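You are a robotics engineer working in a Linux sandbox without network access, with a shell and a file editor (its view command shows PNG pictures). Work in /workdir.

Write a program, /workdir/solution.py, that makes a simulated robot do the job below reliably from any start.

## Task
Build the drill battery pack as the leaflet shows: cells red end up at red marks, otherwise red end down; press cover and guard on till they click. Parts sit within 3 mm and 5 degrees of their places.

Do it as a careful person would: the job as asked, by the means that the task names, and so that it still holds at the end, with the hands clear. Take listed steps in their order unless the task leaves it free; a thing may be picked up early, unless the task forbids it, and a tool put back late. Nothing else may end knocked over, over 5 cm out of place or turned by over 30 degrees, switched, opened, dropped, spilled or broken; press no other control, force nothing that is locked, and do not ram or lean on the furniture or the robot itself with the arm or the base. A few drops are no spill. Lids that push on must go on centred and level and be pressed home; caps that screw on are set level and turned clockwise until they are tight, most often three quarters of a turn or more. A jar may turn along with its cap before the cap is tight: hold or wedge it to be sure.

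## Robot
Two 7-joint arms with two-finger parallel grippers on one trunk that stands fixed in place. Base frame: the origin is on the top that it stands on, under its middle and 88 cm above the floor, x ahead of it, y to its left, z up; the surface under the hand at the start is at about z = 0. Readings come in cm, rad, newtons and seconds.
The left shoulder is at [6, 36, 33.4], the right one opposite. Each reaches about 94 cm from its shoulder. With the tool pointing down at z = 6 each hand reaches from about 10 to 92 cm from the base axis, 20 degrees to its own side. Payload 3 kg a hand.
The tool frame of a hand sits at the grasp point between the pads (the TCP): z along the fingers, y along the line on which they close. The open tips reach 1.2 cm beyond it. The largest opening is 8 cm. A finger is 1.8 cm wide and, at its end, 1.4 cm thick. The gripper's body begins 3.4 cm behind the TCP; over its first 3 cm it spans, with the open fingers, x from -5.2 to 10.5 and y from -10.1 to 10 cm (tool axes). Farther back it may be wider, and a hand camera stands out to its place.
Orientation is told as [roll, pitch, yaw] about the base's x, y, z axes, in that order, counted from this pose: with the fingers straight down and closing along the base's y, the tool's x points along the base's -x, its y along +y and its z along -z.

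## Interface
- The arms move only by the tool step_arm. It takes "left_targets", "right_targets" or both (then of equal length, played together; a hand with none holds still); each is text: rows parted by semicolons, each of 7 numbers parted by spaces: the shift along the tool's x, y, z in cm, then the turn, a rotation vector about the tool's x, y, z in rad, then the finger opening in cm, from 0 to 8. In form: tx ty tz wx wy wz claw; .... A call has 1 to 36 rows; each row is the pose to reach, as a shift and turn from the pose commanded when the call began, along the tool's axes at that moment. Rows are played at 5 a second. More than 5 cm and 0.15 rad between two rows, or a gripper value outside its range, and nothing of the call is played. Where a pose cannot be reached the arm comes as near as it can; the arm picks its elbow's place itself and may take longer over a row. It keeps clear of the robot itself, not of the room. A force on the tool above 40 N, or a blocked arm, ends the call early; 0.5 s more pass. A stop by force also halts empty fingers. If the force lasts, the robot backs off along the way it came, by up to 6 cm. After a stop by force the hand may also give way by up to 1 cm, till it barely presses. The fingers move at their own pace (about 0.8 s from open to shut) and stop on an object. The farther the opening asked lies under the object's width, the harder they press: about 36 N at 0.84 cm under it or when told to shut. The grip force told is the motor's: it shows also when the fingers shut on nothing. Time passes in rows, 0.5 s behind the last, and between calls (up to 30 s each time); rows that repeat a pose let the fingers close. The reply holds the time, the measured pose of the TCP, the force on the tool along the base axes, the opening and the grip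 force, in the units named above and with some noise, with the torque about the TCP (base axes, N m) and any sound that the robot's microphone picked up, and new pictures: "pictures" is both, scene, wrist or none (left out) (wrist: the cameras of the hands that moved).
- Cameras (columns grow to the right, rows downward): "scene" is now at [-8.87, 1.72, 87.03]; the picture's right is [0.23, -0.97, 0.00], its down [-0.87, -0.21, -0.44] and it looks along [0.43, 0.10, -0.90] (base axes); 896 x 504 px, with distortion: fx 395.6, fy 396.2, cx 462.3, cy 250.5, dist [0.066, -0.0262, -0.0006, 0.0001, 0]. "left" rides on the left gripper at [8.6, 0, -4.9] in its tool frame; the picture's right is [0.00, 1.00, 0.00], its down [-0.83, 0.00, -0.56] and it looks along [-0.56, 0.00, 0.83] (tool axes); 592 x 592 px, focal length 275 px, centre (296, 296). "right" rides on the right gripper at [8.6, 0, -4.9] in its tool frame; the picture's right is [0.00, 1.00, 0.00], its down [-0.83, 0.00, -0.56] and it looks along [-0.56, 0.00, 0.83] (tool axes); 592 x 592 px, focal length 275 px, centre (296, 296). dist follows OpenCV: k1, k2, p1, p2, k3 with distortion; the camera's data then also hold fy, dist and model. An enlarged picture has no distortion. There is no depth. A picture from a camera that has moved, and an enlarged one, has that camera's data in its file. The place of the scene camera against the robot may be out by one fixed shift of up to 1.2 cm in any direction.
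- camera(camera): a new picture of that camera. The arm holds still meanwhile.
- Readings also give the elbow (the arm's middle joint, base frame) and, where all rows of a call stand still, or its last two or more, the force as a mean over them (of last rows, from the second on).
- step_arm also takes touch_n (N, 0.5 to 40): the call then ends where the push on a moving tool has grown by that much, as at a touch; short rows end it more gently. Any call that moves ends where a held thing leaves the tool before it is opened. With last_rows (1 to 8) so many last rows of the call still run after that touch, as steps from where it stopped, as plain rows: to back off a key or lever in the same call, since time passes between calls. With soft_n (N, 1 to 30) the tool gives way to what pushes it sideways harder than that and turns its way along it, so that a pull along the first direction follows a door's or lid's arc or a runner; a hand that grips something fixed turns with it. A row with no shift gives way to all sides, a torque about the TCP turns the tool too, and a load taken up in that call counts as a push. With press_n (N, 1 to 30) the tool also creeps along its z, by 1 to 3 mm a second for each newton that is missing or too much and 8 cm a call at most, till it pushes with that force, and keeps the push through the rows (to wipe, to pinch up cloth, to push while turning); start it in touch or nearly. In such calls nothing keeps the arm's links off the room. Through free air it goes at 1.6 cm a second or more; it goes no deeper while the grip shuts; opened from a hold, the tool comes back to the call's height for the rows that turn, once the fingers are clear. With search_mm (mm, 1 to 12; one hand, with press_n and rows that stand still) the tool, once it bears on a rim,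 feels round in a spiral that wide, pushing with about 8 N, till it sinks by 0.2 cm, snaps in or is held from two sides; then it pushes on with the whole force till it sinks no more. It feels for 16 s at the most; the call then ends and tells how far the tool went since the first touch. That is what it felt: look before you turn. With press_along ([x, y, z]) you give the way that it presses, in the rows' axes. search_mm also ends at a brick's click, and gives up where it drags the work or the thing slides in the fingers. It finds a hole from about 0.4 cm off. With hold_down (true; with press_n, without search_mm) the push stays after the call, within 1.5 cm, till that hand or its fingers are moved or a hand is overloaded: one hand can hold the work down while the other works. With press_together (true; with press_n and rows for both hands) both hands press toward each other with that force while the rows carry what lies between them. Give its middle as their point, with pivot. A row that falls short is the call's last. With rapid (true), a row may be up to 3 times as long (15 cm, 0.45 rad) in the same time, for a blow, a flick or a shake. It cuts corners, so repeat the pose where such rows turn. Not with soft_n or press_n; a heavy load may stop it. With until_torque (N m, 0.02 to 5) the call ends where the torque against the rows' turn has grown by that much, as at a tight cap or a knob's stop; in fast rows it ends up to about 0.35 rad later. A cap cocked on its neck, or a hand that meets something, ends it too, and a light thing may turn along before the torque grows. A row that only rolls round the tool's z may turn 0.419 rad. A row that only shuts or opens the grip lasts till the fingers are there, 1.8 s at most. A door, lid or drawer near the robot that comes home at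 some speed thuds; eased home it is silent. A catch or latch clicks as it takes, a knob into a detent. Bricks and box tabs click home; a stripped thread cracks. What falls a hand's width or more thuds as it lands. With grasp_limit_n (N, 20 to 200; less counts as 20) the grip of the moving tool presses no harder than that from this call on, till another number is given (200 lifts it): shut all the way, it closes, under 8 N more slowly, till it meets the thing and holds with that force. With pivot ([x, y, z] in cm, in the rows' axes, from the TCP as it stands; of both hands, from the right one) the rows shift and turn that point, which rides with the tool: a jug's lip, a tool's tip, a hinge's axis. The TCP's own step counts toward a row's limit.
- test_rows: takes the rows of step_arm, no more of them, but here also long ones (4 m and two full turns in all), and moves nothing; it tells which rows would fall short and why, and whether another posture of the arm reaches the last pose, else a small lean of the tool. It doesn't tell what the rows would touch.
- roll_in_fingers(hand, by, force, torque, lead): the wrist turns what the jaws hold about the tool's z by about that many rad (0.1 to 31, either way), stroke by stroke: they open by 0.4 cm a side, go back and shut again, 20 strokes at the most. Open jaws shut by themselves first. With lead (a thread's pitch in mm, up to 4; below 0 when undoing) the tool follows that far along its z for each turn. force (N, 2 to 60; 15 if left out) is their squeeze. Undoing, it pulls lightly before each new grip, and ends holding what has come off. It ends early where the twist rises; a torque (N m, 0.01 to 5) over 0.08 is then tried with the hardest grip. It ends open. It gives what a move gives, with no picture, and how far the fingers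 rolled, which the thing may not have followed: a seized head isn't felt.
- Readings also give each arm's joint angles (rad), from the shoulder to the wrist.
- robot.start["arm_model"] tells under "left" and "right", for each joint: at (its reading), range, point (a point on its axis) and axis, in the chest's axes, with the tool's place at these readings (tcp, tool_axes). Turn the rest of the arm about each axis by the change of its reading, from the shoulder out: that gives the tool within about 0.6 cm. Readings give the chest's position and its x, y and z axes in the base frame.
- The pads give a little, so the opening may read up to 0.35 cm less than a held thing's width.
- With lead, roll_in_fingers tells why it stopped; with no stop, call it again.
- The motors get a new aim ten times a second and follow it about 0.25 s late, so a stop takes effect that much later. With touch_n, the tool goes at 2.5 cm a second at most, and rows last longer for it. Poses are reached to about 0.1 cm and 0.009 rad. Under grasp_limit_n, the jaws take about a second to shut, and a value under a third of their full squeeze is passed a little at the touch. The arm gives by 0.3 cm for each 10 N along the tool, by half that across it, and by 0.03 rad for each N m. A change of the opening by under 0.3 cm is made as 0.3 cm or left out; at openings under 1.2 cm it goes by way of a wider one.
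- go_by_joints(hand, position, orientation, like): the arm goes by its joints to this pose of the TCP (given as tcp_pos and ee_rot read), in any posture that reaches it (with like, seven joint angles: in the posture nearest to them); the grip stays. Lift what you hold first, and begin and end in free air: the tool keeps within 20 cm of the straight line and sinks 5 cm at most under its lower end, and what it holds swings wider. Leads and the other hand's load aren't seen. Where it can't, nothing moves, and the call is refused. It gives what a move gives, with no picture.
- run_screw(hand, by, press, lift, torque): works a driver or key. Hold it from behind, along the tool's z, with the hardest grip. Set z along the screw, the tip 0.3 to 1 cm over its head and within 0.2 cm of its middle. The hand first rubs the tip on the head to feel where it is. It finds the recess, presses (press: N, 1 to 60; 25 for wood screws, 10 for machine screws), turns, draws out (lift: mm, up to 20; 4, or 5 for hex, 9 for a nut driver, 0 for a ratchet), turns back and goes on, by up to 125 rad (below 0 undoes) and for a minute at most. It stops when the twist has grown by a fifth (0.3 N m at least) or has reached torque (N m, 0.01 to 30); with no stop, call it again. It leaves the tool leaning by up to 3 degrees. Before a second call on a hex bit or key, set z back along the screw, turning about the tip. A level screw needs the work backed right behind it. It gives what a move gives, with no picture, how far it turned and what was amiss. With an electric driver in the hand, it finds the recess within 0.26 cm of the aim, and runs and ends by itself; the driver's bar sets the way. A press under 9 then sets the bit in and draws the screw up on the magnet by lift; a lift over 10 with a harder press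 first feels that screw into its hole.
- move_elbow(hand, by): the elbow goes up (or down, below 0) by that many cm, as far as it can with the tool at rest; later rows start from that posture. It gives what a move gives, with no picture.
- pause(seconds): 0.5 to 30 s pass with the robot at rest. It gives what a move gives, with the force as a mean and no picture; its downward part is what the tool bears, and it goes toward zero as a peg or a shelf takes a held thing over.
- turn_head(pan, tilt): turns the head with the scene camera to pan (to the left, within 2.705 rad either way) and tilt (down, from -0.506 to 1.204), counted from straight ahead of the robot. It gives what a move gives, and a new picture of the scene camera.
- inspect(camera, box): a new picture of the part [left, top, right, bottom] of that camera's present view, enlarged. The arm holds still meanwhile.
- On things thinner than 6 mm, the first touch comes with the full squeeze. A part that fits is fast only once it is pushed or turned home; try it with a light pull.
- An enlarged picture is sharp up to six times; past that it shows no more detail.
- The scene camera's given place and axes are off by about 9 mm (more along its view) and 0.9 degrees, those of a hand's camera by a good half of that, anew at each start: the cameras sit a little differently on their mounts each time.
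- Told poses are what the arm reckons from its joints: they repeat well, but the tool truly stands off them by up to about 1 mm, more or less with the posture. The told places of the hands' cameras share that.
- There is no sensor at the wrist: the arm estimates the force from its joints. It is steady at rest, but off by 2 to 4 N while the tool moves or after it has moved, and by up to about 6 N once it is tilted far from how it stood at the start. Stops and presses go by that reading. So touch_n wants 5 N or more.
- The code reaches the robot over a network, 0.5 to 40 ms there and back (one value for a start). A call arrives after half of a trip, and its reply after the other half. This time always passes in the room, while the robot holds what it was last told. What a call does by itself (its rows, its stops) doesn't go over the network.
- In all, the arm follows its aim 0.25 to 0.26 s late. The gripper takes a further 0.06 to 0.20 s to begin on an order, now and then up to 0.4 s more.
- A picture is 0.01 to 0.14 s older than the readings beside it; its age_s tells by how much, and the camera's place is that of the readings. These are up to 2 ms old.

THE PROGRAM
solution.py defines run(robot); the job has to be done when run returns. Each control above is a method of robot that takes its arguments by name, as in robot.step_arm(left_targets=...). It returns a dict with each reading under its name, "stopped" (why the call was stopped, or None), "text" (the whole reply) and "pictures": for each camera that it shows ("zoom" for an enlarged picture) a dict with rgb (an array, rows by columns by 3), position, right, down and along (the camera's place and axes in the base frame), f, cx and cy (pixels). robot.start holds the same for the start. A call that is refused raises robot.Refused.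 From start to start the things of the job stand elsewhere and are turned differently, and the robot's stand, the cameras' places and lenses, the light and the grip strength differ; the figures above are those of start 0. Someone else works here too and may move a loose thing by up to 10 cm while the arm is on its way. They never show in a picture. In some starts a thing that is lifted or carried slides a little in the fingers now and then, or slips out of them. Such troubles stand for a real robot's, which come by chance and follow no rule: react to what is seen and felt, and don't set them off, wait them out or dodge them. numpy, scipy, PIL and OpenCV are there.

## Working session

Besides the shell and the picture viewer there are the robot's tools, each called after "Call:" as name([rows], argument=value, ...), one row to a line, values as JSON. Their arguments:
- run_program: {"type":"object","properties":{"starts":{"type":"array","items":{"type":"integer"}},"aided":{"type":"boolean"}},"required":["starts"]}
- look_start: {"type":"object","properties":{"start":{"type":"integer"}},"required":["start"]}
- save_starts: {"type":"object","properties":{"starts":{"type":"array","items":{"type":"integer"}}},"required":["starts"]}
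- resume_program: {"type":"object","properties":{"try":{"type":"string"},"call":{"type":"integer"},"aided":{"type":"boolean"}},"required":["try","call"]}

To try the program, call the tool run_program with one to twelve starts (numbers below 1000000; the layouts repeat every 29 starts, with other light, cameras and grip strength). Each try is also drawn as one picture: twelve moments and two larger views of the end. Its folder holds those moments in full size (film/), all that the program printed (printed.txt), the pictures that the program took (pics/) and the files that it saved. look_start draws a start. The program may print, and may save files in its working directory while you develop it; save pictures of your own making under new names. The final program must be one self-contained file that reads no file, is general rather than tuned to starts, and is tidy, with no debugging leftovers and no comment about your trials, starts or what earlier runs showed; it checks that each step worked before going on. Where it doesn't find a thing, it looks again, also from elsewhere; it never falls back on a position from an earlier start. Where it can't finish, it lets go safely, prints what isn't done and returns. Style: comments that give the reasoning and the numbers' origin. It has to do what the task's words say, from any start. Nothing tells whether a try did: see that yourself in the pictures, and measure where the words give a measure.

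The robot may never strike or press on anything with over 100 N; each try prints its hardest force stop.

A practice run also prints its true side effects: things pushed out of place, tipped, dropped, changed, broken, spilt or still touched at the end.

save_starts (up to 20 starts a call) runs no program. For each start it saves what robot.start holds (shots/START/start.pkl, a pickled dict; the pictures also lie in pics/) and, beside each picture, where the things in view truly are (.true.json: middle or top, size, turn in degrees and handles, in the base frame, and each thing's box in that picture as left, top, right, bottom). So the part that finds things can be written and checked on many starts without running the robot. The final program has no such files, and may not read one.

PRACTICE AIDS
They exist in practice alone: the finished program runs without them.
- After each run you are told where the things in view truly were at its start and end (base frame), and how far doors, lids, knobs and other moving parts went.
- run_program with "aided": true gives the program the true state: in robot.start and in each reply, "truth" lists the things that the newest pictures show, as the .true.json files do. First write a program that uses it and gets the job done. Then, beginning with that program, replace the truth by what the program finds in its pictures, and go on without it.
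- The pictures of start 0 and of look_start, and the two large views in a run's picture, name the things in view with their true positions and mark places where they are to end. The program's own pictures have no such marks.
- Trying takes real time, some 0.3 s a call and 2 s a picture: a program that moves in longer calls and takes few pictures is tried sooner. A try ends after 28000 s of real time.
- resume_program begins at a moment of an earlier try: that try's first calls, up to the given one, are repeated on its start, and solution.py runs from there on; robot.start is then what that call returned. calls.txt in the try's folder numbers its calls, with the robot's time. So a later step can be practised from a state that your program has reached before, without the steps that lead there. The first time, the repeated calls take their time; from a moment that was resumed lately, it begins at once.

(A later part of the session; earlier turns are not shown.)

```bash
cd /workdir && cat src/c_scene.py
```

```text
# ---------------------------------------------------------------- finding the parts

CORNER, EXTENT = np.array([4.0, -46.0]), np.array([70.0, 116.0])    # the stretch of bench that the arms work on
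FAR_SIDE = 54                       # behind this x stand tall machines with levers, so swings stay short of it
COUNTS = {'cover': 1, 'plate': 1, 'guard': 1, 'cell': 10}
VOXEL = 0.3                         # fine enough to tell two cells apart that touch
HOLLOW = 1.25                       # rim over middle in brightness: 1 on the guard's closed side, 1.5 and more on its open one
# The turns with which a part can rest flat, each as well as its flipped twin.
RESTS = {'cell': [(0, 0, 0), (PI / 2, 0, 0)], 'guard': [(0, 0, 0), (PI / 2, 0, 0), (0, PI / 2, 0)],
         'plate': [(0, 0, 0)], 'cover': [(0, 0, 0)]}
RESTING = [0.5, 0.5, 0.03, 0.004, 0.004, 0.15]      # the spread of a fit in which a part may only slide and turn on its ground


class Part:
    def __init__(self, kind, frame):
        self.kind, self.frame = kind, frame

    @property
    def upright(self):
        return abs(self.frame[2, 2]) > 0.97


def probes(kind, grow):
    """A few rings of points round a part's main body, this far outside its walls."""
    _, half, radius, low, high, _ = SHAPES[kind][0]
    heights = np.linspace(low + 0.2 * (high - low), high - 0.1, 2 if high - low < 2 else 3)
    return np.concatenate([rounded_box((0, 0), np.add(half, grow), max(radius + grow, 0), z, '', 0.6 * half[1])[0]
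                           for z in heights])


def middle(kind):
    """The middle of a part's main body, in its frame."""
    return shift(z=np.mean(SHAPES[kind][0][3:5]))


def colour_volume(masks):
    """For each spot up to 9 over the bench, the share of the views whose masks hold it."""
    shape = tuple(int(n) for n in EXTENT / VOXEL)
    images = {view: np.dstack([mask * view.open_part(), view.open_part()]) for view, mask in masks.items()}
    sums = np.stack([sum(view.to_grid(image, CORNER, VOXEL, shape, z) for view, image in images.items())
                     for z in np.arange(0, 9, VOXEL)], axis=2)
    return sums[..., 0] / np.maximum(sums[..., 1], 2)   # one view alone proves nothing


def contrast(masks, bodies, width):
    """For a batch of convex point sets, how much more of the views' masks lies this far inside their silhouettes than outside."""
    ways, total = np.array([way[:2, 0] for way in spun(np.eye(4), 12)]).T, 0
    for view, mask in masks.items():
        spots = view.project(bodies)
        corners = np.take_along_axis(spots, (spots @ ways).argmax(1)[..., None], 1)
        outline = np.concatenate([corners, (corners + np.roll(corners, 1, 1)) / 2], 1)
        out = unit(outline - outline.mean(1, keepdims=True)) * width * view.focal / length(view.frame[:3, 3] - bodies[0, 0])
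        total += (sample(mask, outline - out) - 0.7 * sample(mask, outline + out)).mean(1)
    return total


def shown(views, points, colour):
    """The share of these points that have the colour, in the views that hold them."""
    values = [sample(view.layer(colour), view.project(points))[view.shows(view.project(points))] for view in views]
    return np.concatenate(values + [[0]]).mean()


def ring(radius, z):
    return rounded_box((0, 0), (radius, radius), radius, z, '')[0]


def flipped(kind, frame):
    return frame @ middle(kind) @ turn(x=PI) @ inverse(middle(kind))


def redness(views, frame):
    """How red the end of a cell looks that its z points to."""
    return shown(views, apply(frame, ring(0.85, CELL_HALF - 0.3)), 'red')


def hollowness(views, frame):
    """How much brighter than its middle the rim of the guard's underside looks, or None if no view shows that side."""
    rim, within = (apply(frame, rounded_box((0, 0), np.subtract(GUARD_HALF, inset), 0.1, 0, '')[0]) for inset in (0.15, 0.6))
    ratios = [np.median(view.colours(view.project(rim))[:, 0]) / np.median(view.colours(view.project(within))[:, 0] + 1)
              for view in views if unit(view.frame[:3, 3] - frame[:3, 3]) @ frame[:3, 2] < -0.35]
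    return np.median(ratios) if ratios else None


def right_way(views, kind, frame):
    """A pose or its flipped twin, as the pictures tell: a cell's z points to its red end, the guard's to its closed side."""
    upper, lower = sorted((frame, flipped(kind, frame)), key=lambda each: -each[2, 2])
    if kind == 'cell':                                  # of a standing cell only the upper end is sure to show
        return upper if redness(views, upper) > (0.4 if upper[2, 2] > 0.7 else redness(views, lower)) else lower
    if kind == 'guard':
        return max((upper, lower), key=lambda each: hollowness(views, each) or HOLLOW)
    return upper


def bare_wood(view, on_board, bench, board):
    """Where a picture shows the bench or the board, given their hues.

    Shade, glare and warm sunlight only scale a hue: the bench's by 0.75 to 2.1. Paper stays under 0.7.
    """
    hue = view.hue()

    def like(reference, low, high):
        scale = hue @ reference / (reference @ reference)
        return (scale > low) & (scale < high) & (np.linalg.norm(hue - scale[..., None] * reference, axis=2) < 0.06)

    return like(bench, 0.72, 2.1) | on_board & like(board, 0.7, 1.22)


class Scene:
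    """What is known of the bench: the case, the loose parts, and a height map of all other things."""

    GRAIN = 0.15
    LEVELS = np.r_[0.25:10:0.25, 10:18.1:1]             # close together where the hand passes

    def __init__(self, case):
        self.case, self.parts = case, []
        self.packed = {}                                # the parts that are in the pack, by step
        self.shape = tuple(int(n) for n in EXTENT / self.GRAIN)
        self.places = CORNER + self.GRAIN * np.indices(self.shape).transpose(1, 2, 0)
        self.free = np.tile(self.inside(BOARD, self.places), (len(self.LEVELS), 1, 1))    # the board holds only the job
        self.hues, self.others = None, None

    def inside(self, fitting, places, margin=0.0):
        (x0, x1), (y0, y1), _ = fitting
        x, y = np.moveaxis((np.asarray(places)[..., :2] - self.case[:2, 3]) @ self.case[:2, :2], -1, 0)
        return (x > x0 - margin) & (x < x1 + margin) & (y > y0 - margin) & (y < y1 + margin)

    def floor(self, part):
        """The height under which a part's outline is hidden: cells stand in the tray's pockets."""
        return TRAY[2] + 0.4 if part.kind == 'cell' and part.upright and self.inside(TRAY, part.frame[:3, 3]) else -9

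    def guess_pose(self, masks, kind, place, rest):
        """A rough pose for a part near a place, by a random search that narrows round by round.

        It rests flat in the given way, or with no rest given, anyhow and at any height.
        """
        random, prism, count = np.random.default_rng(0), SHAPES[kind][0], 200 if rest else 1000
        size, body = prism[1][0], apply(inverse(middle(kind)), hull_points(prism, np.eye(4))[::3])
        turns = spins((0, 0, 1), random.uniform(-PI, PI, count)) * Rotation.from_rotvec(np.resize(rest or RESTS[kind], (count, 3)))
        places = place + random.normal(size=(count, 3)) * 0.3 * size
        frames = np.tile(np.eye(4), (count, 1, 1))
        # Standing or leaning, a cell may be down in a pocket.
        grounds = [BOARD] + [CASE] * bool(rest) + [TRAY] * bool(rest and (kind != 'cell' or any(rest)))
        for noise in (0.6, 0.45, 0.3, 0.2, 0.15, 0.1):
            jolts = random.normal(size=(2, count, 3)) * noise
            turns = Rotation.from_rotvec(jolts[0] / size * (not rest, not rest, 1)) * turns
            frames[:, :3, :3], frames[:, :3, 3] = turns.as_matrix(), places + jolts[1]
            bodies = apply_all(frames, body)
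            gaps = (bodies[..., 2] - np.max([ground[2] * self.inside(ground, bodies, -0.3) for ground in grounds], 0)).min(1)
            frames[:, 2, 3] -= gaps if rest else np.minimum(gaps, 0)
            scores = contrast(masks, apply_all(frames, body), noise + 0.1)
            scores[np.linalg.norm(frames[:, :2, 3] - place[:2], axis=1) > 0.6 * size + 1] = 0   # that would be a neighbour
            best = np.resize(np.argsort(-scores)[:count // 15], count)
            turns, places = turns[best], frames[best, :3, 3]
        return frames[best[0]] @ inverse(middle(kind))

    def settle(self, masks, kind, place):
        """Fits a part near a place. Returns the pose and the share of its outline that was found.

        A guess may be turned by a half or a quarter. Resting flat is preferred to leaning.
        """
        masks = {view: mask for view, mask in masks.items() if view.shows(view.project(place))}
        views, best = list(masks), (None, -1)
        for rest in RESTS[kind] + [None]:
            if best[1] > (0.7 if rest else 0.78):
                continue
            needed = best[1] + 0.1 * (not rest)
            guess = right_way(views, kind, self.guess_pose(masks, kind, place, rest))
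            for start in [guess] if kind == 'cell' else [guess, guess @ turn(z=PI / 2 if kind == 'guard' else PI)]:
                frame, share = fit_part(views, kind, start, RESTING if rest else [0.8] * 3 + [0.3] * 3,
                                        (0.7, 0.5, 0.35, 0.2, 0.12), floor=self.floor(Part(kind, start)))
                if share > max(needed, best[1]):
                    best = frame, share
        # Some corner of a larger thing may well match the outline in two views, but not in more.
        return right_way(views, kind, best[0]) if kind == 'guard' else best[0], best[1] - 0.2 * (len(views) < 3)

    def refit(self, view, part):
        """Fits a known part to one close view; what rests flat keeps its height."""
        flat = abs(part.frame[2, :3]).max() > 0.9998 or part.kind == 'cell' and abs(part.frame[2, 2]) < 0.02
        spread = RESTING if flat else [0.4, 0.4, 0.12, 0.04, 0.04, 0.1]
        best = part.frame, 0.0
        for x, y in ((0, 0), (0.8, 0), (-0.8, 0), (0, 0.8), (0, -0.8)):     # a fit only draws in from 0.6
            if best[1] < 0.7:
                fit = fit_part([view], part.kind, shift(x, y) @ part.frame, spread, (0.6, 0.3, 0.15, 0.1), floor=self.floor(part))
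                best = max(best, fit, key=lambda each: each[1])
        return best

    def find(self, views, kind, count):
        """Adds up to count parts of this kind that the views show, the surest first."""
        if count <= 0:
            return
        # A part is a small lump of its colour. Larger things of that colour fill its surroundings too.
        _, size, _, _, _, colour = SHAPES[kind][0]
        marks = apply(self.case, block((-7, 7), (-1.1, 1.1), (0, 0), 20))       # their red and white are no cell's
        masks = {view: np.where(view.region(marks) * (kind == 'cell'), view.layer('green'), view.layer(colour)) for view in views}
        volume = colour_volume(masks)
        lumps = (ndimage.uniform_filter(volume, (int(1.4 * size[1] / VOXEL),) * 2 + (5,))
                 - 0.8 * ndimage.uniform_filter(volume, int((2 * size[0] + 2.4) / VOXEL)))
        places = np.moveaxis(np.indices(volume.shape, np.float32), 0, -1) * VOXEL + np.float32((*CORNER, 0))

        def explain(frame):
            body = skin(kind, 0.8)
            lumps[(abs(apply(inverse(frame), places) - (body.max(0) + body.min(0)) / 2) < np.ptp(body, axis=0) / 2 + 0.6).all(-1)] = 0

        known, fits = [part.frame for part in [*self.parts, *self.packed.values()] if part.kind == kind], []
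        for frame in known:
            explain(frame)
        for _ in range(count + 12):
            if lumps.max() < 0.3 or sum(share > 0.7 for _, share in fits) == count:
                break
            place = places.reshape(-1, 3)[lumps.argmax()]
            lumps[np.linalg.norm((places - place) * (1, 1, 0.5), axis=-1) < size[1] + 0.3] = 0
            if kind == 'cell' and shown(views, place + probes(kind, 0) - (0, 0, 1.5), 'green') < 0.02:
                continue
            frame, share = self.settle(masks, kind, place)
            if kind == 'cell' and not (redness(views, frame) > 0.3 if frame[2, 2] > -0.7 else
                                       shown(views, apply(frame, ring(0.4, -CELL_HALF)), 'grey') > 0.4):
                continue                                # it shows neither its red end nor the contact on the other
            # Wrong guesses score about 0.3 and right ones 0.8, or less where something hides them.
            if share > (0.45 if kind == 'cell' else 0.6) and all(length(frame[:3, 3] - other[:3, 3]) > 1.9 for other in known):
                fits.append((frame, share))
                known.append(frame)
                explain(frame)
        self.parts += [Part(kind, frame) for frame, _ in sorted(fits, key=lambda fit: -fit[1])[:count]]

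    def carve(self, views):
        """Marks as free all the air that a camera has looked through, onto bare wood or a known part."""
        board = apply(at_height(self.case, BOARD_TOP), block(*BOARD[:2], (0, 0), 1))
        around = apply(at_height(self.case, 0), block(*np.add(BOARD[:2], (-6, 6)), (0, 0), 1))
        if self.hues is None:                           # most of the board, and of the strip round it, is bare
            self.hues = [np.median(np.concatenate([sample(view.hue(), view.project(spots))[view.shows(view.project(spots))]
                                                   for view in views]), axis=0)
                         for spots in (around[~self.inside(BOARD, around, 1)], board[~self.inside(TRAY, board)])]
        for view in views:
            clear = bare_wood(view, view.region(board) > 0, *self.hues)
            for part in self.parts:
                for prism in SHAPES[part.kind]:
                    clear |= (view.region(hull_points(prism, part.frame)) > 0) & (view.layer(prism[5]) > 0.3)
            # The majority decides: specks and seams are no things, and blurred edges are no wood.
            clear = cv2.medianBlur(np.uint8(clear), 5) * np.uint8(view.open_part())
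            for z, free in zip(self.LEVELS, self.free):
                free |= view.to_grid(clear, CORNER, self.GRAIN, self.shape, z) > 0
        tops = np.r_[0, self.LEVELS[:0:-1]]             # by the highest level that is filled, counted from above
        heights = np.where(self.free.all(0), 0, tops[np.argmin(self.free[::-1], axis=0)])
        # What fills the top level counts as high as the shoulders, and among the machines as too high to pass over.
        heights = np.where(self.free[-1], heights, np.where(self.places[..., 0] < FAR_SIDE - 3, 33, 99))
        # Nor are needles. What is left grows by one more grain, as blur lets each view carve a little too much.
        self.others = cv2.dilate(cv2.erode(np.float32(heights), np.ones((5, 5))), np.ones((7, 7)))


@lru_cache(maxsize=None)
def skin(kind, gap):
    """Points all over a part's faces, about gap apart."""
    rings = []
    for x, half, radius, low, high, _ in SHAPES[kind]:
        walls = [(0, z) for z in np.linspace(low, high, int((high - low) / gap) + 2)]
        for inset, z in walls + list(product(np.arange(0, min(half), gap), (low, high))):
            rings.append(rounded_box((x, 0), np.subtract(half, inset), max(radius - inset, 0), z, '', gap)[0])
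    return np.concatenate(rings)


def finger_points(opening):
    """Points on the pads and on the links that slant outward behind them, in the tool frame."""
    slant = block((-1, 1), (1.4, 1.4), (-3.4, -0.5), 0.7)
    slant[:, 1] -= 0.55 * (slant[:, 2] + 0.5)
    one = np.r_[block((-0.9, 0.9), (0, 1.4), (-0.9, TIP), 0.7), slant] + (0, opening / 2, 0)
    return np.r_[one, one * (1, -1, 1)]


# The rest of the hand, measured in the other hand's pictures and by touch: the body's underside
# and walls, the box on its back, the camera on its bracket, and the flange.
HAND_POINTS = np.concatenate(
    [block((-1.9, 1.9), (-10.1, 10.1), (-3.4, -3.4), 0.8)]
    + [block((x, x), (-10.1, 10.1), (z, z), 1.0) for half, z in ((2.4, -5), (3.2, -8), (3.2, -10)) for x in (-half, half)]
    + [block((-5.2, -2), (-1.6, 1.6), (-4.4, -4.4), 0.8), block((-5.2, -5.2), (-1.6, 1.6), (-8, -4.4), 0.8),
       apply(pose(CAMERA_PLACE, CAMERA_AXES), block((-1.05, 1.05), (-1.05, 1.05), (-2.9, -0.7), 0.8)),
       block((3, 8), (0, 0), (-6, -6))]
    + [rounded_box((0, 0), (r, r), r, z, '', 1.5)[0] for r, z in ((4.5, -10.3), (8, -12.5), (8, -15))])


class Chart:
    """The heights of everything on the bench, widened by a few margins.

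    Nothing counts as open underneath, so a pose that is clear can be reached straight from above.
    """

    MARGINS = (0.15, 0.3, 0.6, 1.2, 2.1)

    def __init__(self, scene, lifted=()):
        self.grain, heights = scene.GRAIN, scene.others.copy()
        for fitting in (BOARD, TRAY, JIG):
            heights = np.maximum(heights, np.float32(fitting[2] * scene.inside(fitting, scene.places)))
        self.shape = heights.shape
        for part in [Part('case', scene.case), *scene.packed.values(), *(part for part in scene.parts if part not in lifted)]:
            points = apply(part.frame, skin(part.kind, 0.1))
            np.maximum.at(heights.reshape(-1), self.index(points), np.float32(points[:, 2]))
        self.layers = []
        for more in np.diff(self.MARGINS, prepend=0):
            size = 2 * int(round(more / self.grain)) + 1
            heights = cv2.dilate(heights, cv2.getStructuringElement(cv2.MORPH_ELLIPSE, (size, size)))
            self.layers.append(heights.reshape(-1))

    def index(self, points):
        cells = np.int32((points[..., :2] - CORNER) / self.grain + 0.5)
        return np.clip(cells[..., 0], 0, self.shape[0] - 1) * self.shape[1] + np.clip(cells[..., 1], 0, self.shape[1] - 1)

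    def room(self, points, headroom=0.8):
        """How many of the margins each set of points keeps: sideways, and times headroom upward."""
        index = self.index(points)
        return sum((points[..., 2] - layer[index]).min(-1) > 0.1 + headroom * margin
                   for layer, margin in zip(self.layers, self.MARGINS))
```

```bash
cd /workdir && cat src/b_view.py | sed -n 1,140p; cat t_find2.py
```

```text
# ---------------------------------------------------------------- pictures

def ramp(value, low, high):
    return np.clip((value - low) / (high - low), 0, 1)


def tint(rgb, name):
    """How much white-balanced pixels show a colour, from 0 to 1. Ratios keep shadows out of it."""
    r, g, b = rgb[..., 0] + 6, rgb[..., 1] + 6, rgb[..., 2] + 6     # the 6 damps noise in the dark
    if name == 'green':
        return ramp(g / np.maximum(r, b), 1.08, 1.28)
    if name == 'red':
        return ramp((r - g) / r - 2 * np.maximum(g - b, 0) / r, 0.1, 0.26)
    if name == 'blue':
        return ramp(b / np.maximum(r, 0.9 * g), 1.12, 1.35)
    if name == 'yellow':
        return ramp(g / b, 1.65, 2.05) * ramp(g / r, 0.66, 0.74) * ramp(r / g, 0.92, 1.0)
    if name == 'grey':
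        return ramp(np.ptp(rgb, axis=-1) / g, 0.3, 0.2)
    if name == 'cell':
        return np.maximum(tint(rgb, 'green'), tint(rgb, 'red'))
    if name == 'dark':
        return ramp(np.maximum(np.maximum(r, g), b), 100, 70)
    raise ValueError(name)


def finger_blocks(opening):
    """Corners of the pads and of the slanting links behind them, in the tool frame."""
    pad = [(x, y, z) for x in (-0.9, 0.9) for y in (-0.1, 1.4) for z in (-0.9, TIP)]
    link = [(x, y, z) for x in (-1.0, 1.0) for y, z in ((0.8, -0.9), (1.5, 0.0), (1.2, -3.6), (3.0, -2.4), (3.0, -3.6))]
    return [(np.array(part) + (0, opening / 2, 0)) * (1, side, 1) for part in (pad, link) for side in (1, -1)]


class View:
    """A hand camera's picture, with the pose of the tool that it was taken from."""

    def __init__(self, picture, tool, opening, camera):
        self.raw = picture['rgb']
        self.focal = float(picture['f'])
        self.centre = np.array([picture['cx'], picture['cy']]) - 0.5    # arrays count from a pixel's middle
        self.tool, self.opening, self.camera = tool, opening, camera
        self.cache = {}

    @property
    def frame(self):
        return self.tool @ self.camera.mount

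    def pixels(self, local):
        return local[..., :2] / np.maximum(local[..., 2:], 0.3) * self.focal + self.centre

    def project(self, points):
        return self.pixels(apply(inverse(self.frame), points))

    def colours(self, pixels):
        if 'rgb' not in self.cache:
            self.cache['rgb'] = self.raw.astype(np.float32)
        return sample(self.cache['rgb'], pixels) * self.camera.balance

    def layer(self, name):
        if name not in self.cache:
            layer = tint(self.raw * self.camera.balance, name)
            if name != 'dark':                          # in the case's pockets the grain takes on all colours
                layer = layer * ramp(self.raw.max(2), 22, 40)
            if name == 'cell':                          # its grey contacts lie next to its colours
                near = cv2.dilate(cv2.blur(layer, (3, 3)), np.ones((21, 21))) > 0.7
                layer = np.maximum(layer, near * self.layer('grey') * (1 - self.layer('dark')))
            self.cache[name] = np.float32(layer)
        return self.cache[name]

    def hue(self):
        """The logarithms of red to green and of green to blue."""
        if 'hue' not in self.cache:
            self.cache['hue'] = -np.diff(np.log(cv2.blur(self.raw * self.camera.balance, (2, 2)) + 6), axis=2)
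        return self.cache['hue']

    def region(self, points):
        """1 within the picture of the points' convex hull."""
        mask = np.zeros(self.raw.shape[:2], np.uint8)
        local = apply(inverse(self.frame), points)
        if (local[:, 2] > 0.5).any():
            cv2.fillConvexPoly(mask, cv2.convexHull(np.int32(self.pixels(local[local[:, 2] > 0.5]).round())), 1)
        return mask

    def to_grid(self, image, corner, grain, shape, z):
        """The picture laid onto a level grid at height z, with rows along x and columns along y."""
        lens = np.array([[self.focal, 0, self.centre[0]], [0, self.focal, self.centre[1]], [0, 0, 1]])
        grid = np.array([[0, grain, corner[0]], [grain, 0, corner[1]], [0, 0, z], [0, 0, 1]])
        mode = cv2.INTER_NEAREST if image.dtype == np.uint8 else cv2.INTER_LINEAR
        return cv2.warpPerspective(image, lens @ inverse(self.frame)[:3] @ grid, shape[::-1], flags=cv2.WARP_INVERSE_MAP + mode)

    def open_part(self):
        """1 where the picture is not covered by the hand's own fingers or body."""
        if 'open' not in self.cache:
            body = block((-2.2, 2.2), (-10, 10), (-3.6, -3.4), 20)
            mask = np.float32(sum(self.region(apply(self.tool, part)) for part in finger_blocks(self.opening) + [body]) == 0)
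            self.cache['open'] = cv2.erode(mask, np.ones((5, 5)), borderValue=0)
        return self.cache['open']

    def shows(self, pixels):
        return sample(self.open_part(), pixels) > 0.99


def sample(image, pixels):
    """The image's values at pixel places of any shape; zero outside it."""
    flat = pixels.reshape(-1, 2).astype(np.float32)
    width = 4096                                        # OpenCV's maps must stay under 32767 a side
    padded = np.zeros((-(-max(len(flat), 1) // width) * width, 2), np.float32)
    padded[:len(flat)] = flat
    values = cv2.remap(image, padded.reshape(-1, width, 2), None, cv2.INTER_LINEAR)
    return values.reshape((-1,) + image.shape[2:])[:len(flat)].reshape(pixels.shape[:-1] + image.shape[2:])


class Camera:
    """What is learnt about one hand camera: its pose on the tool and its white balance."""

    def __init__(self):
        self.mount = pose(CAMERA_PLACE, CAMERA_AXES)
        self.balance = np.ones(3, np.float32)


# ---------------------------------------------------------------- outlines and their fit
# An outline is a list of (points, tangents, colour). Seen from the camera, the named colour lies
# to the left of the tangent. 'dark' and 'light' ask for a step in brightness instead.

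def rounded_box(middle, half, radius, z, colour, gap=0.4):
    """The rim of a level rounded rectangle, counter-clockwise from above."""
    points, tangents = [], []
    for quarter in range(4):
        a, b = half if quarter % 2 == 0 else half[::-1]
        along = np.linspace(-1, 1, int(2 * (b - radius) / gap) + 3)[1:-1] * (b - radius)
        arc = np.linspace(0, PI / 2, int(1.6 * radius / gap + 0.5) + 2)[1:-1]
        side = np.r_[np.c_[np.full(len(along), a), along],
                     np.c_[a - radius + radius * np.cos(arc), b - radius + radius * np.sin(arc)]]
        direction = np.r_[np.tile([0, 1], (len(along), 1)), np.c_[-np.sin(arc), np.cos(arc)]]
        spin = turn(z=quarter * PI / 2)[:2, :2].T
        points.append(side @ spin + middle)
        tangents.append(direction @ spin)
    points, tangents = np.concatenate(points), np.concatenate(tangents)
    return np.c_[points, np.full(len(points), z)], np.c_[tangents, np.zeros(len(points))], colour
# t_find2.py RUN... : mid-job surveys again, with the pack as the log tells
from t_find import *
import re
for run in sys.argv[1:]:
    d='runs/'+run; st=pickle.load(open(sorted(glob.glob(d+'/state*.pkl'))[0],'rb')); case=st['arms'][0]['case']
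    steps=[(int(m.group(2)),m.group(1)) for m in re.finditer(r'STEP (.*) after call (\d+)',open(d+'/log.txt').read())]
    fs=sorted(glob.glob(d+'/views*.pkl'))[1:]
    for f in fs[:4]+fs[4:][-2:]:
        n=int(f[-7:-4]); done=list(dict.fromkeys(s for c,s in steps if c<n))[:-1]; sc=Scene(case)
        for s in done:
            if s[0]=='(': c,r=eval(s); sc.packed[c,r]=Part('cell',case@shift(c*PITCH,r*ROW,.15))
            else: sc.packed[s]=Part(s,case@shift(z={'plate':2.3,'cover':-1.1}[s]))
        vs=[unpk(t) for t in pickle.load(open(f,'rb'))]; SH.clear(); t0=time.time()
        for kind,k in COUNTS.items(): sc.find(vs,kind,k-sum(p.kind==kind for p in sc.packed.values()))
        print(run[4:],n,len(vs),'%.0fs'%(time.time()-t0),'miss',13-len(sc.packed)-len(sc.parts),[(p.kind[:2],*p.frame[:3,3].round(1).tolist(),round(float(p.frame[2,2]),2),round(max([x[2] for x in SH if x[1] is p.frame]),2)) for p in sc.parts if p.kind=='guard' or p.kind=='cell' and not p.upright],flush=True)
```

```bash
cd /workdir && ls -la --time-style=full-iso runs/038_start*/log.txt | awk '{print $7,$9}'; grep -v '^  #' runs/038_start189/log.txt | cut -c1-220 | sed -n '/STEP plate/,$p'
```

```text
17:03:54.133038801 runs/038_start178/log.txt
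17:02:31.209042525 runs/038_start179/log.txt
17:00:52.761046946 runs/038_start180/log.txt
16:45:50.549087464 runs/038_start181/log.txt
16:46:31.233085637 runs/038_start183/log.txt
16:45:49.309087519 runs/038_start184/log.txt
17:01:20.221045713 runs/038_start185/log.txt
17:00:33.997047789 runs/038_start186/log.txt
17:18:49.860998575 runs/038_start189/log.txt
17:03:50.101038982 runs/038_start190/log.txt
17:03:27.169040012 runs/038_start191/log.txt
16:46:24.393085944 runs/038_start192/log.txt
STEP plate after call 336 cpu 194
 route 1.5 plate [21.9 -7.9  0.9] [-0.  0.  1.] r c1.5 tilt0.00 yaw-156 gap 1.4 -> r c0.0 tilt0.00 yaw0
  refit 0.87 [-0.014  0.024  0.017] [0.001 0.003 0.001]
  held 0.89 (2) [-0.044 -0.046 -0.045] [-0.005 -0.005 -0.003]
  lowered 0.96 [ 0.017  0.012 -0.961  0.     0.     0.   ]
  pushed None part z 2.36 [-0.08, 0.19, 0.03]
  confirm 0.86 (1) [ 0.13  -0.132 -0.02 ]
STEP cover after call 352 cpu 196
 route 1.4 cover [ 36.2 -11.3   0.9] [-0. -0.  1.] r c0.8 tilt0.00 yaw3 gap 1.4 -> r c0.6 tilt0.00 yaw0
  refit 0.85 [-0.048 -0.02   0.014] [-0.    -0.002 -0.001]
  held 0.95 (2) [ 0.056 -0.033 -0.027] [ 0.004  0.004 -0.002]
  lowered 0.06 [-0.02  -0.073 -0.056 -0.     0.001 -0.   ]
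  pushed None part z -1.07 [-0.21, 0.26, 0.29]
  pushed None part z -1.16 [-0.19, 0.3, 0.25]
  pushed None part z -1.15 [0.0, 0.2, 0.24]
  press_home True
STEP guard after call 369 cpu 197
 route 19.8 guard [22.8 27.6  0.9] [-0. -0.  1.] r c12.5 tilt0.25 yaw-65 gap 8 -> r c0.0 tilt0.25 yaw0
  go_by_joints REFUSED it found no way there; nothing moved right [28.3 27.  16. ] [ 0.    0.25 -1.13] [ 2.   0.7 -0.9  1.8  1.   0.9  1.7]
 TROUBLE the right hand was stopped on its way
 TROUBLE the right hand has no clear way
 found True [('gu', 22.8, 27.6, 1.0)]
STEP guard after call 384 cpu 233
 route 26.6 guard [22.8 27.6  0.9] [-0. -0.  1.] r c17.9 tilt0.25 yaw-59 gap 8 -> r c0.0 tilt0.25 yaw0
  go_by_joints REFUSED it found no way there; nothing moved right [28.3 27.2 16. ] [-0.    0.25 -1.03] [ 1.9  0.7 -0.9  1.8  1.   0.9  1.6]
 TROUBLE the right hand was stopped on its way
 TROUBLE the right hand has no clear way
 found True [('gu', 22.8, 27.6, 1.0)]
 found True [('gu', 22.8, 27.6, 1.0)]
STEP guard after call 409 cpu 266
 SHOVE guard [22.825 27.63   0.905] r c9.2 tilt0.35 yaw150 [22.428 29.416  2.591] [-0.499 -0.867  0.   ] [3.49  6.068 0.   ]
  refit 0.98 [-0.036 -0.013  0.021] [ 0.    -0.     0.015]
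 route 2.0 guard [26.3 33.6  0.9] [-0.  0.  1.] r c1.1 tilt0.25 yaw-165 gap 1.4 -> r c0.6 tilt0.25 yaw-180
  refit 0.26 [-0.152 -1.004  0.001] [-0.    0.   -0.28]
 TROUBLE the guard is not where it was
 TROUBLE the right hand has no clear way
 found True [('gu', 25.9, 29.2, 1.0)]
 found True [('gu', 25.9, 29.2, 1.0)]
STEP guard after call 448 cpu 410
 route 16.7 guard [25.9 29.2  0.9] [-0.  0.  1.] r c7.0 tilt0.25 yaw-92 gap 8 -> r c0.0 tilt0.25 yaw0
  refit 1.00 [-0.082 -0.021  0.011] [ 0.    -0.     0.012]
 ASIDE
  lowered 0.01 [-0.006  0.033 -0.017 -0.002 -0.002  0.002]
 route 1.4 guard [36.6 -5.5  0.9] [0. 0. 1.] r c0.7 tilt0.00 yaw0 gap 1.4 -> r c0.7 tilt0.00 yaw-180
  refit 1.00 [0.029 0.14  0.   ] [-0.    -0.     0.003]
  held 1.00 (1) [ 0.005 -0.003 -0.038] [ 0.    -0.013 -0.   ]
  lowered 0.08 [-0.023  0.043 -0.077  0.002 -0.005 -0.003]
  pushed None part z 6.05 [-0.13, -0.08, 0.07]
  pushed None part z 6.06 [0.0, -0.17, 0.03]
  press_home True
END cpu 429
```

```bash
cd /workdir && grep -n 'TROUBLE\|REFUSED' runs/038_start189/log.txt | cut -c1-200; sed -n '/STEP plate/,$p' runs/038_start189/log.txt | sed -n '/STEP guard after call 369/,/STEP guard after call 409/p' | cut -c1-210
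```

```text
136:  go_by_joints REFUSED it found no way there; nothing moved right [32.3 34.5 16. ] [ 0.   -0.    1.78] [ 1.2  0.8  0.   1.3 -0.   1.1 -0.6]
145:  go_by_joints REFUSED it found no way there; nothing moved right [25.7 18.3 16. ] [-0.   -0.   -3.14] [ 1.2  0.3 -0.   2.1  0.   0.7 -1.9]
157:  go_by_joints REFUSED it found no way there; nothing moved right [32.3 39.6 16. ] [ 0.    0.25 -1.75] [ 1.   0.9  0.4  1.2 -0.4  0.8 -3.1]
159:  go_by_joints REFUSED it found no way there; nothing moved right [32.3 39.6 22. ] [ 0.    0.25 -1.75] [ 0.9  0.9  0.5  1.2 -0.4  0.9 -3.1]
168: TROUBLE the cell slipped out of the right hand
233: TROUBLE the right hand has no clear way
273: TROUBLE the right hand has no clear way
326: TROUBLE the right hand was stopped on its way
336: TROUBLE the right hand has no clear way
350: TROUBLE the right hand was stopped on its way
431:  go_by_joints REFUSED it found no way there; nothing moved right [28.3 27.  16. ] [ 0.    0.25 -1.13] [ 2.   0.7 -0.9  1.8  1.   0.9  1.7]
435: TROUBLE the right hand was stopped on its way
440: TROUBLE the right hand has no clear way
450:  go_by_joints REFUSED it found no way there; nothing moved right [28.3 27.2 16. ] [-0.    0.25 -1.03] [ 1.9  0.7 -0.9  1.8  1.   0.9  1.6]
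453: TROUBLE the right hand was stopped on its way
459: TROUBLE the right hand has no clear way
497: TROUBLE the guard is not where it was
503: TROUBLE the right hand has no clear way
STEP guard after call 369 cpu 197
 route 19.8 guard [22.8 27.6  0.9] [-0. -0.  1.] r c12.5 tilt0.25 yaw-65 gap 8 -> r c0.0 tilt0.25 yaw0
  go_by_joints REFUSED it found no way there; nothing moved right [28.3 27.  16. ] [ 0.    0.25 -1.13] [ 2.   0.7 -0.9  1.8  1.   0.9  1.7]
  #371 758.3 step r [27.85 10.41 22.04] o3.97 F [0.9, -0.1, -1.0] q [ 1.2  0.  -0.1  2.3  0.   0.8  1.1]  
  #372 760.6 go_b r [28.22 27.11 22.01] o3.97 F [1.1, -1.8, 0.8] q [ 2.1  0.7 -1.1  1.8  1.   1.   1.7]  
  #373 762.8 step r [28.3  26.95 16.99] o3.97 F [-1.0, -1.1, 1.3] q [ 1.3  0.5 -0.1  1.9  0.4  0.6  2. ]  right hand out of reach, approached as far as the arm can: row 2 (row 2: the arm would meet the other ar
 TROUBLE the right hand was stopped on its way
  #374 769.1 go_b r [40.79 26.04 29.93] o3.97 F [-0.2, -0.9, -0.2] q [ 1.   0.5  0.1  1.4 -0.1  1.1 -2. ]  
  #375 camera
  #377 773.9 step r [ 33.95 -16.23  37.93] o3.97 F [2.4, 1.6, 0.0] q [ 0.8 -0.8 -0.2  2.6 -0.2  1.2 -2.4]  
  #378 move_elbow
 TROUBLE the right hand has no clear way
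  #379 776.1 go_b r [ 37.79 -12.95  30.05] o3.97 F [0.3, -0.4, 1.7] q [ 0.6 -0.4 -0.   2.6 -0.   1.  -1.9]  
  #380 camera
  #381 780.3 go_b r [27.79 -9.03 37.99] o3.97 F [1.1, -1.6, -0.6] q [ 0.7 -0.4  0.   2.4  0.3  1.6  0.7]  
  #382 camera
  #383 782.5 go_b r [25.71 21.03 37.96] o3.97 F [0.8, -1.5, 1.0] q [1.1 0.3 0.1 1.6 0.4 1.5 1. ]  
  #384 camera
 found True [('gu', 22.8, 27.6, 1.0)]
STEP guard after call 384 cpu 233
 route 26.6 guard [22.8 27.6  0.9] [-0. -0.  1.] r c17.9 tilt0.25 yaw-59 gap 8 -> r c0.0 tilt0.25 yaw0
  go_by_joints REFUSED it found no way there; nothing moved right [28.3 27.2 16. ] [-0.    0.25 -1.03] [ 1.9  0.7 -0.9  1.8  1.   0.9  1.6]
  #385 814.2 go_b r [28.32 27.19 22.06] o3.97 F [-0.6, -2.4, -0.2] q [ 2.   0.6 -0.9  1.8  0.9  1.   1.7]  
  #386 816.8 step r [27.39 27.53 16.  ] o3.97 F [0.9, -2.3, 0.6] q [1.1 0.5 0.1 1.9 0.3 0.6 2. ]  right hand out of reach, approached as far as the arm can: row 3 (row 3: the arm would meet the other arm; short
 TROUBLE the right hand was stopped on its way
  #388 818.0 step r [28.3  27.16 15.98] o3.97 F [-0.7, -0.6, 0.9] q [1.1 0.5 0.1 1.9 0.3 0.6 2. ]  
  #389 824.1 go_b r [40.82 26.03 32.  ] o3.97 F [0.7, 1.1, -0.7] q [ 1.1  0.5  0.   1.4 -0.1  1.2 -2. ]  
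  #390 camera
  #392 829.0 step r [ 33.97 -16.29  37.98] o3.97 F [1.9, 2.6, 0.6] q [ 0.9 -0.8 -0.2  2.6 -0.2  1.2 -2.3]  
  #393 move_elbow
 TROUBLE the right hand has no clear way
  #394 831.1 go_b r [ 37.79 -12.95  32.  ] o3.97 F [0.2, -0.5, 0.4] q [ 0.6 -0.5  0.   2.6 -0.   1.  -1.9]  
  #395 camera
  #396 835.4 go_b r [27.75 -8.94 40.  ] o3.97 F [0.8, -1.6, 0.7] q [ 0.7 -0.5  0.   2.3  0.3  1.6  0.7]  
  #397 camera
  #398 837.5 go_b r [25.78 21.04 39.99] o3.97 F [0.0, -1.9, -0.1] q [ 1.2  0.3 -0.1  1.6  0.4  1.6  1. ]  
  #399 camera
 found True [('gu', 22.8, 27.6, 1.0)]
  #400 848.6 go_b r [ 33.94 -16.22  37.97] o3.97 F [1.3, -0.8, 0.1] q [ 0.8 -0.4 -0.2  2.3  0.1  1.6  0.5]  
  #401 851.8 go_b r [ 27.96 -55.8   47.97] o3.97 F [0.9, 1.0, -0.6] q [-0.7 -0.8  0.   2.4  0.   1.6 -0.7]  
  #402 855.7 go_b l [40.82 37.01 36.02] o2.85 F [0.5, 0.5, 2.0] q [ 0.2 -0.7 -0.2  2.7 -0.1  1.1 -3.1]  
  #403 camera
  #404 857.3 go_b l [37.8  47.07 40.01] o2.85 F [-0.1, -0.4, 0.8] q [-0.3 -0.8  0.   2.7 -0.1  1.2 -2.5]  
  #405 camera
  #406 861.2 go_b l [35.8  41.   38.01] o2.85 F [-0.1, 0.5, -0.3] q [-0.1 -0.5  0.   2.4 -0.   1.6 -0.1]  
  #407 camera
  #408 862.5 go_b l [28.83 40.   48.03] o2.85 F [0.2, 0.1, 0.5] q [-0.1 -0.7 -0.   2.3 -0.1  2.  -0.1]  
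  #409 camera
 found True [('gu', 22.8, 27.6, 1.0)]
STEP guard after call 409 cpu 266
```

```bash
cd /workdir && cat src/d_arm.py
```

```text
# ---------------------------------------------------------------- the arms

LINK_SKIN = 6.5 * unit(block((-1, 1), (-1, 1), (-1, -0.01), 0.7))   # the links are about 13 cm thick
HAND_TOP = np.array([(0, 0, -20.7)])                # where the last axis passes the wrist, in the tool frame


def hanging(tool):
    return tool[..., 2, 2] < -0.6


def angle_about(axis, start, end):
    """The angle about an axis from one direction to another."""
    return np.arctan2(np.cross(start, end) @ axis, (start * end).sum(-1) - (start @ axis) * (end @ axis))


def two_turns(outer, inner, start, end, flip):
    """The angles about two square axes that bring start to end; flip picks one of two answers."""
    a, b = end @ outer, start @ inner
    c = flip * np.sqrt((end ** 2).sum(-1) - a ** 2 - b ** 2)
    halfway = a[..., None] * outer + np.asarray(b)[..., None] * inner + c[..., None] * np.cross(outer, inner)
    return angle_about(outer, halfway, end), angle_about(inner, start, halfway)


class Arm:
    """One arm: its kinematics, its moves and its camera."""

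    def __init__(self, robot, side):
        self.robot, self.side, self.camera = robot, side, Camera()
        model = robot.start['arm_model'][side]
        chest = pose(robot.start['chest position'], np.array(robot.start['chest axes']).T)
        self.rest, (self.low, self.high) = np.array(model['at']), np.array(model['range']).T
        self.pivots, self.axes = apply(chest, model['point']), unit(np.array(model['axis']) @ chest[:3, :3].T)
        self.rest_tool = chest @ pose(model['tcp'], Rotation.from_matrix(np.array(model['tool_axes']).T).as_matrix())
        self.flange = apply(inverse(self.rest_tool), self.pivots[6])    # in the tool frame
        self.clicks = 0                                 # how many the microphone has heard in this arm's moves
        self.note(robot.start)
        self.aim, self.grip = self.tool, 8.0
        self.load = self.hold = self.first_hold = None  # the part in the fingers, how they hold it and how they took it
        self.case, self.parked = None, False            # the case's pose as this arm has measured it

    def note(self, reply):
        side = self.side
        self.tool = pose(reply[side + '_tcp_pos'], Rotation.from_euler('xyz', reply[side + '_ee_rot']).as_matrix() @ DOWN)
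        self.joints, self.opening = np.array(reply[side + '_joint angles']), reply[side + '_opening']
        self.reply = reply
        self.clicks += any(line.startswith('heard') and ('snap' in line or 'click' in line) for line in reply['text'].split('\n'))

    # -- kinematics

    def forward(self, joints):
        """Tool poses, joint pivots and joint axes for a batch of postures."""
        count = len(joints)
        spin, move = np.tile(np.eye(3), (count, 1, 1)), np.zeros((count, 3))
        pivots, axes = np.zeros((count, 7, 3)), np.zeros((count, 7, 3))
        for k, (pivot, axis) in enumerate(zip(self.pivots, self.axes)):
            pivots[:, k], axes[:, k] = spin @ pivot + move, spin @ axis
            spin = spin @ Rotation.from_rotvec(np.outer(joints[:, k] - self.rest[k], axis)).as_matrix()
            move = pivots[:, k] - spin @ pivot
        tools = np.tile(np.eye(4), (count, 1, 1))
        tools[:, :3, :3], tools[:, :3, 3] = spin @ self.rest_tool[:3, :3], spin @ self.rest_tool[:3, 3] + move
        return tools, pivots, axes

    def postures(self, goal):
        """All postures that reach a pose, in closed form, for every 0.04 rad of the last joint.

        Axes 1 to 3 meet in the shoulder and axes 5 and 6 in the wrist. So the distance between
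        the two gives joint 4, the shoulder's bearing from the hand gives 5 and 6, and the turn
        that is left gives 1 to 3.
        """
        axes, (shoulder, elbow, wrist, flange) = self.axes, self.pivots[[0, 3, 4, 6]]
        change = goal @ inverse(self.rest_tool)
        q7 = np.tile(np.arange(self.low[6], self.high[6], 0.04) - self.rest[6], 4)
        flips = np.repeat([[1, 1], [1, -1], [-1, 1], [-1, -1]], len(q7) // 4, axis=0).T
        seen = spins(axes[6], q7).apply(apply(inverse(change), shoulder) - flange) + flange - wrist
        upper, lower = shoulder - elbow, wrist - elbow
        with np.errstate(invalid='ignore'):             # NaN marks what is out of reach
            bend = np.arccos((upper @ upper + lower @ lower - (seen ** 2).sum(1)) / (2 * length(upper) * length(lower)))
            now = angle_about(axes[3], upper, lower) % (2 * PI)
            q4 = 2 * PI - bend - now
            q5, q6 = two_turns(axes[4], axes[5], seen, spins(axes[3], -q4).apply(upper) - lower, flips[0])
            left = Rotation.from_matrix(change[:3, :3]) * (
                spins(axes[3], q4) * spins(axes[4], q5) * spins(axes[5], q6) * spins(axes[6], q7)).inv()
            q1, q2 = two_turns(axes[0], axes[1], axes[2], left.apply(axes[2]), flips[1])
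            q3 = angle_about(axes[2], axes[1], ((spins(axes[0], q1) * spins(axes[1], q2)).inv() * left).apply(axes[1]))
            joints = (np.c_[q1, q2, q3, q4, q5, q6, q7] + self.rest - self.low) % (2 * PI) + self.low
            joints = joints[((joints > self.low + 0.04) & (joints < self.high - 0.04)).all(1)]
        # With the upper arm twisted round, swings go wide. With the wrist twisted round beyond a
        # hanging hand, the robot would soon meet its own body.
        return joints[(abs(joints[:, 2]) < 2.1) & ((abs(joints[:, 4]) < 1.6) | ~hanging(goal))]

    def strain(self, joints):
        """How far postures are from easy ones.

        Easy means elbow up, not stretched out, and 0.3 rad of room to every stop, for closer to
        a stop the arm starts to swing its elbow on its own. The last joint needs more, as it has
        to make up for any such swing.
        """
        _, q2, q3, q4, q5, _, _ = joints.T
        crowded = np.maximum(np.r_[[0.3] * 6, 0.55] - np.minimum(self.high - joints, joints - self.low), 0)
        return ((1.5 * np.sin(q2) * np.sin(q3)) ** 2 + (0.8 * q3) ** 2 + (0.4 * q5) ** 2
                + (5 * np.maximum(1.1 - q4, 0)) ** 2 + ((8 * crowded) ** 2).sum(-1))

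    def crowding(self, tools):
        """The costs of poses of the tool near an arm's base, where the robot keeps the hand off.

        By test_rows, the top of a hanging hand stays 29 from the axis of its own base and the rest
        of it 10. From the other base the forearm stays 22.5 and the hand 12. Each bound costs about 4.
        """
        own, other = self.pivots[0, :2], self.pivots[0, :2] * (1, -1)
        hand, top = apply_all(tools, HAND_POINTS)[..., :2], apply_all(tools, HAND_TOP)[..., :2]
        forearm = own + np.linspace(0.7, 1, 7)[:, None] * (top - own)
        gaps = np.array([np.linalg.norm(points - base, axis=2).min(1)
                         for points, base in ((top, own), (hand, own), (forearm, other), (hand, other))]).T
        costs = np.maximum(2 - (gaps - (29, 10, 22.5, 12)) / (1.5, 0.75, 1, 1), 0) ** 2
        return costs.sum(1) * hanging(tools)

    def porch(self, tool):
        """A low pose moved out to 24 from the nearer base, where the hand can rise past that arm's shoulder."""
        away = (tool[:3, 3] - abs(self.pivots[0]) * (1, np.sign(tool[1, 3]), 1)) * (1, 1, 0)
        return shift(*unit(away) * max(24 - length(away), 0)) @ tool if tool[2, 3] < 24 else tool

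    def posture(self, goal, near=None, chart=None):
        """The easiest posture for a pose, near a given one and clear of what the chart shows, or None."""
        choice = self.postures(goal)
        choice = choice[np.argsort(self.strain(choice) + (0 if near is None else 3 * ((choice - near) ** 2).sum(1)))[:30]]
        if chart and len(choice):
            choice = choice[chart.room(self.link_points(choice)) > 1]
        return choice[0] if len(choice) else None

    def link_points(self, joints):
        """Points under and beside the wrist and the forearm, for a batch of postures."""
        _, pivots, axes = self.forward(joints)
        elbow, wrist, flange = pivots[:, 3], pivots[:, 4], pivots[:, 6]
        middles = [flange, wrist, wrist + 6 * axes[:, 5], wrist - 6 * axes[:, 5]] + [wrist + k * (elbow - wrist) for k in (0.25, 0.5)]
        return (np.stack(middles, 1)[:, :, None] + LINK_SKIN).reshape(len(joints), -1, 3)

    # -- moves

    def rows(self, goals, pace, hold=0):
        """Rows along straight lines through the goals, pace cm a row at most."""
        poses, last = [], self.aim
        for goal in goals:
            way = between(last, goal)
            count = max(1, int(np.ceil(max(length(way[:3]) / pace, length(way[3:]) / 0.13))))
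            poses += [last @ step(way * (k + 1) / count) for k in range(count)]
            last = goal
        return poses + [last] * hold

    def text(self, poses):
        return {self.side + '_targets': ';'.join(' '.join('%.4f' % v for v in (*between(self.aim, row), self.grip))
                                                 for row in poses)}

    def can_glide(self, *goals):
        return 'fall short' not in self.robot.test_rows(**self.text(goals))['text']

    def glide(self, *goals, pace=3.0, hold=0, **options):
        """Straight moves. Returns whether the tool got there without a stop."""
        poses = self.rows(goals, pace, hold)
        for first in range(0, len(poses), 36):
            part = poses[first:first + 36]
            self.note(self.robot.step_arm(**self.text(part), **options))
            lag = between(part[-1], self.tool)
            there, short = length(lag[:3]) < 0.2 and length(lag[3:]) < 0.015, 'out of reach' in self.reply['text']
            arrived = not self.reply['stopped'] and (there or not short)    # a last row that fell short may catch up
            # Rows count from the commanded pose, which is only known while the tool follows it.
            self.aim = part[-1] if arrived and there and not short else self.tool
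            if not arrived:
                return False
        return True

    def push(self, force, rows, **options):
        """Presses straight down for so many rows."""
        self.note(self.robot.step_arm(**self.text([self.aim] * rows), press_n=force,
                                      press_along=(-self.aim[2, :3]).tolist(), **options))
        self.aim = self.tool

        self.grip = opening
        self.glide(self.aim, hold=1)

    def raise_elbow(self):
        self.note(self.robot.move_elbow(hand=self.side, by=30))
        self.aim = self.tool

    def swing(self, goal, joints):
        """A move by joints. Returns whether the tool got there, or None if the robot refused the move."""
        axes = goal[:3, :3] @ DOWN
        yaw = heading(axes)
        level = turn(z=-yaw)[:3, :3] @ axes
        angles = np.arctan2(-level[1, 2], level[1, 1]), np.arctan2(-level[2, 0], level[0, 0]), yaw
        try:
            self.note(self.robot.go_by_joints(hand=self.side, position=goal[:3, 3].tolist(), like=joints.tolist(),
                                              orientation=[float(angle) for angle in angles]))
        except self.robot.Refused:
            return None
        arrived = length(between(goal, self.tool)[:3]) < 0.3 and not self.reply['stopped']
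        self.aim = goal if arrived else self.tool
        return arrived

    def look(self, points=None):
        """A picture: the whole view, or enlarged to just hold these points."""
        if points is None:
            picture = self.robot.camera(camera=self.side)['pictures'][self.side]
        else:
            whole = self.robot.start['pictures'][self.side]
            size = whole['rgb'].shape[0]
            spots = View(whole, self.tool, self.opening, self.camera).project(points)
            half = int(np.clip(np.ptp(spots, axis=0).max() / 2 + 5, size / 8, size / 2))
            x, y = np.clip((spots.min(0) + spots.max(0)) / 2, half, size - half).astype(int).tolist()
            picture = self.robot.inspect(camera=self.side, box=[x - half, y - half, x + half, y + half])['pictures']['zoom']
        return self.view(picture)

    def view(self, picture):
        # The camera's told axes have more digits than the tool's, so they give the tool's turn.
        axes = Rotation.from_matrix(np.array([picture['right'], picture['down'], picture['along']]).T).as_matrix()
        return View(picture, pose(self.tool[:3, 3], axes @ CAMERA_AXES.T), self.opening, self.camera)
```

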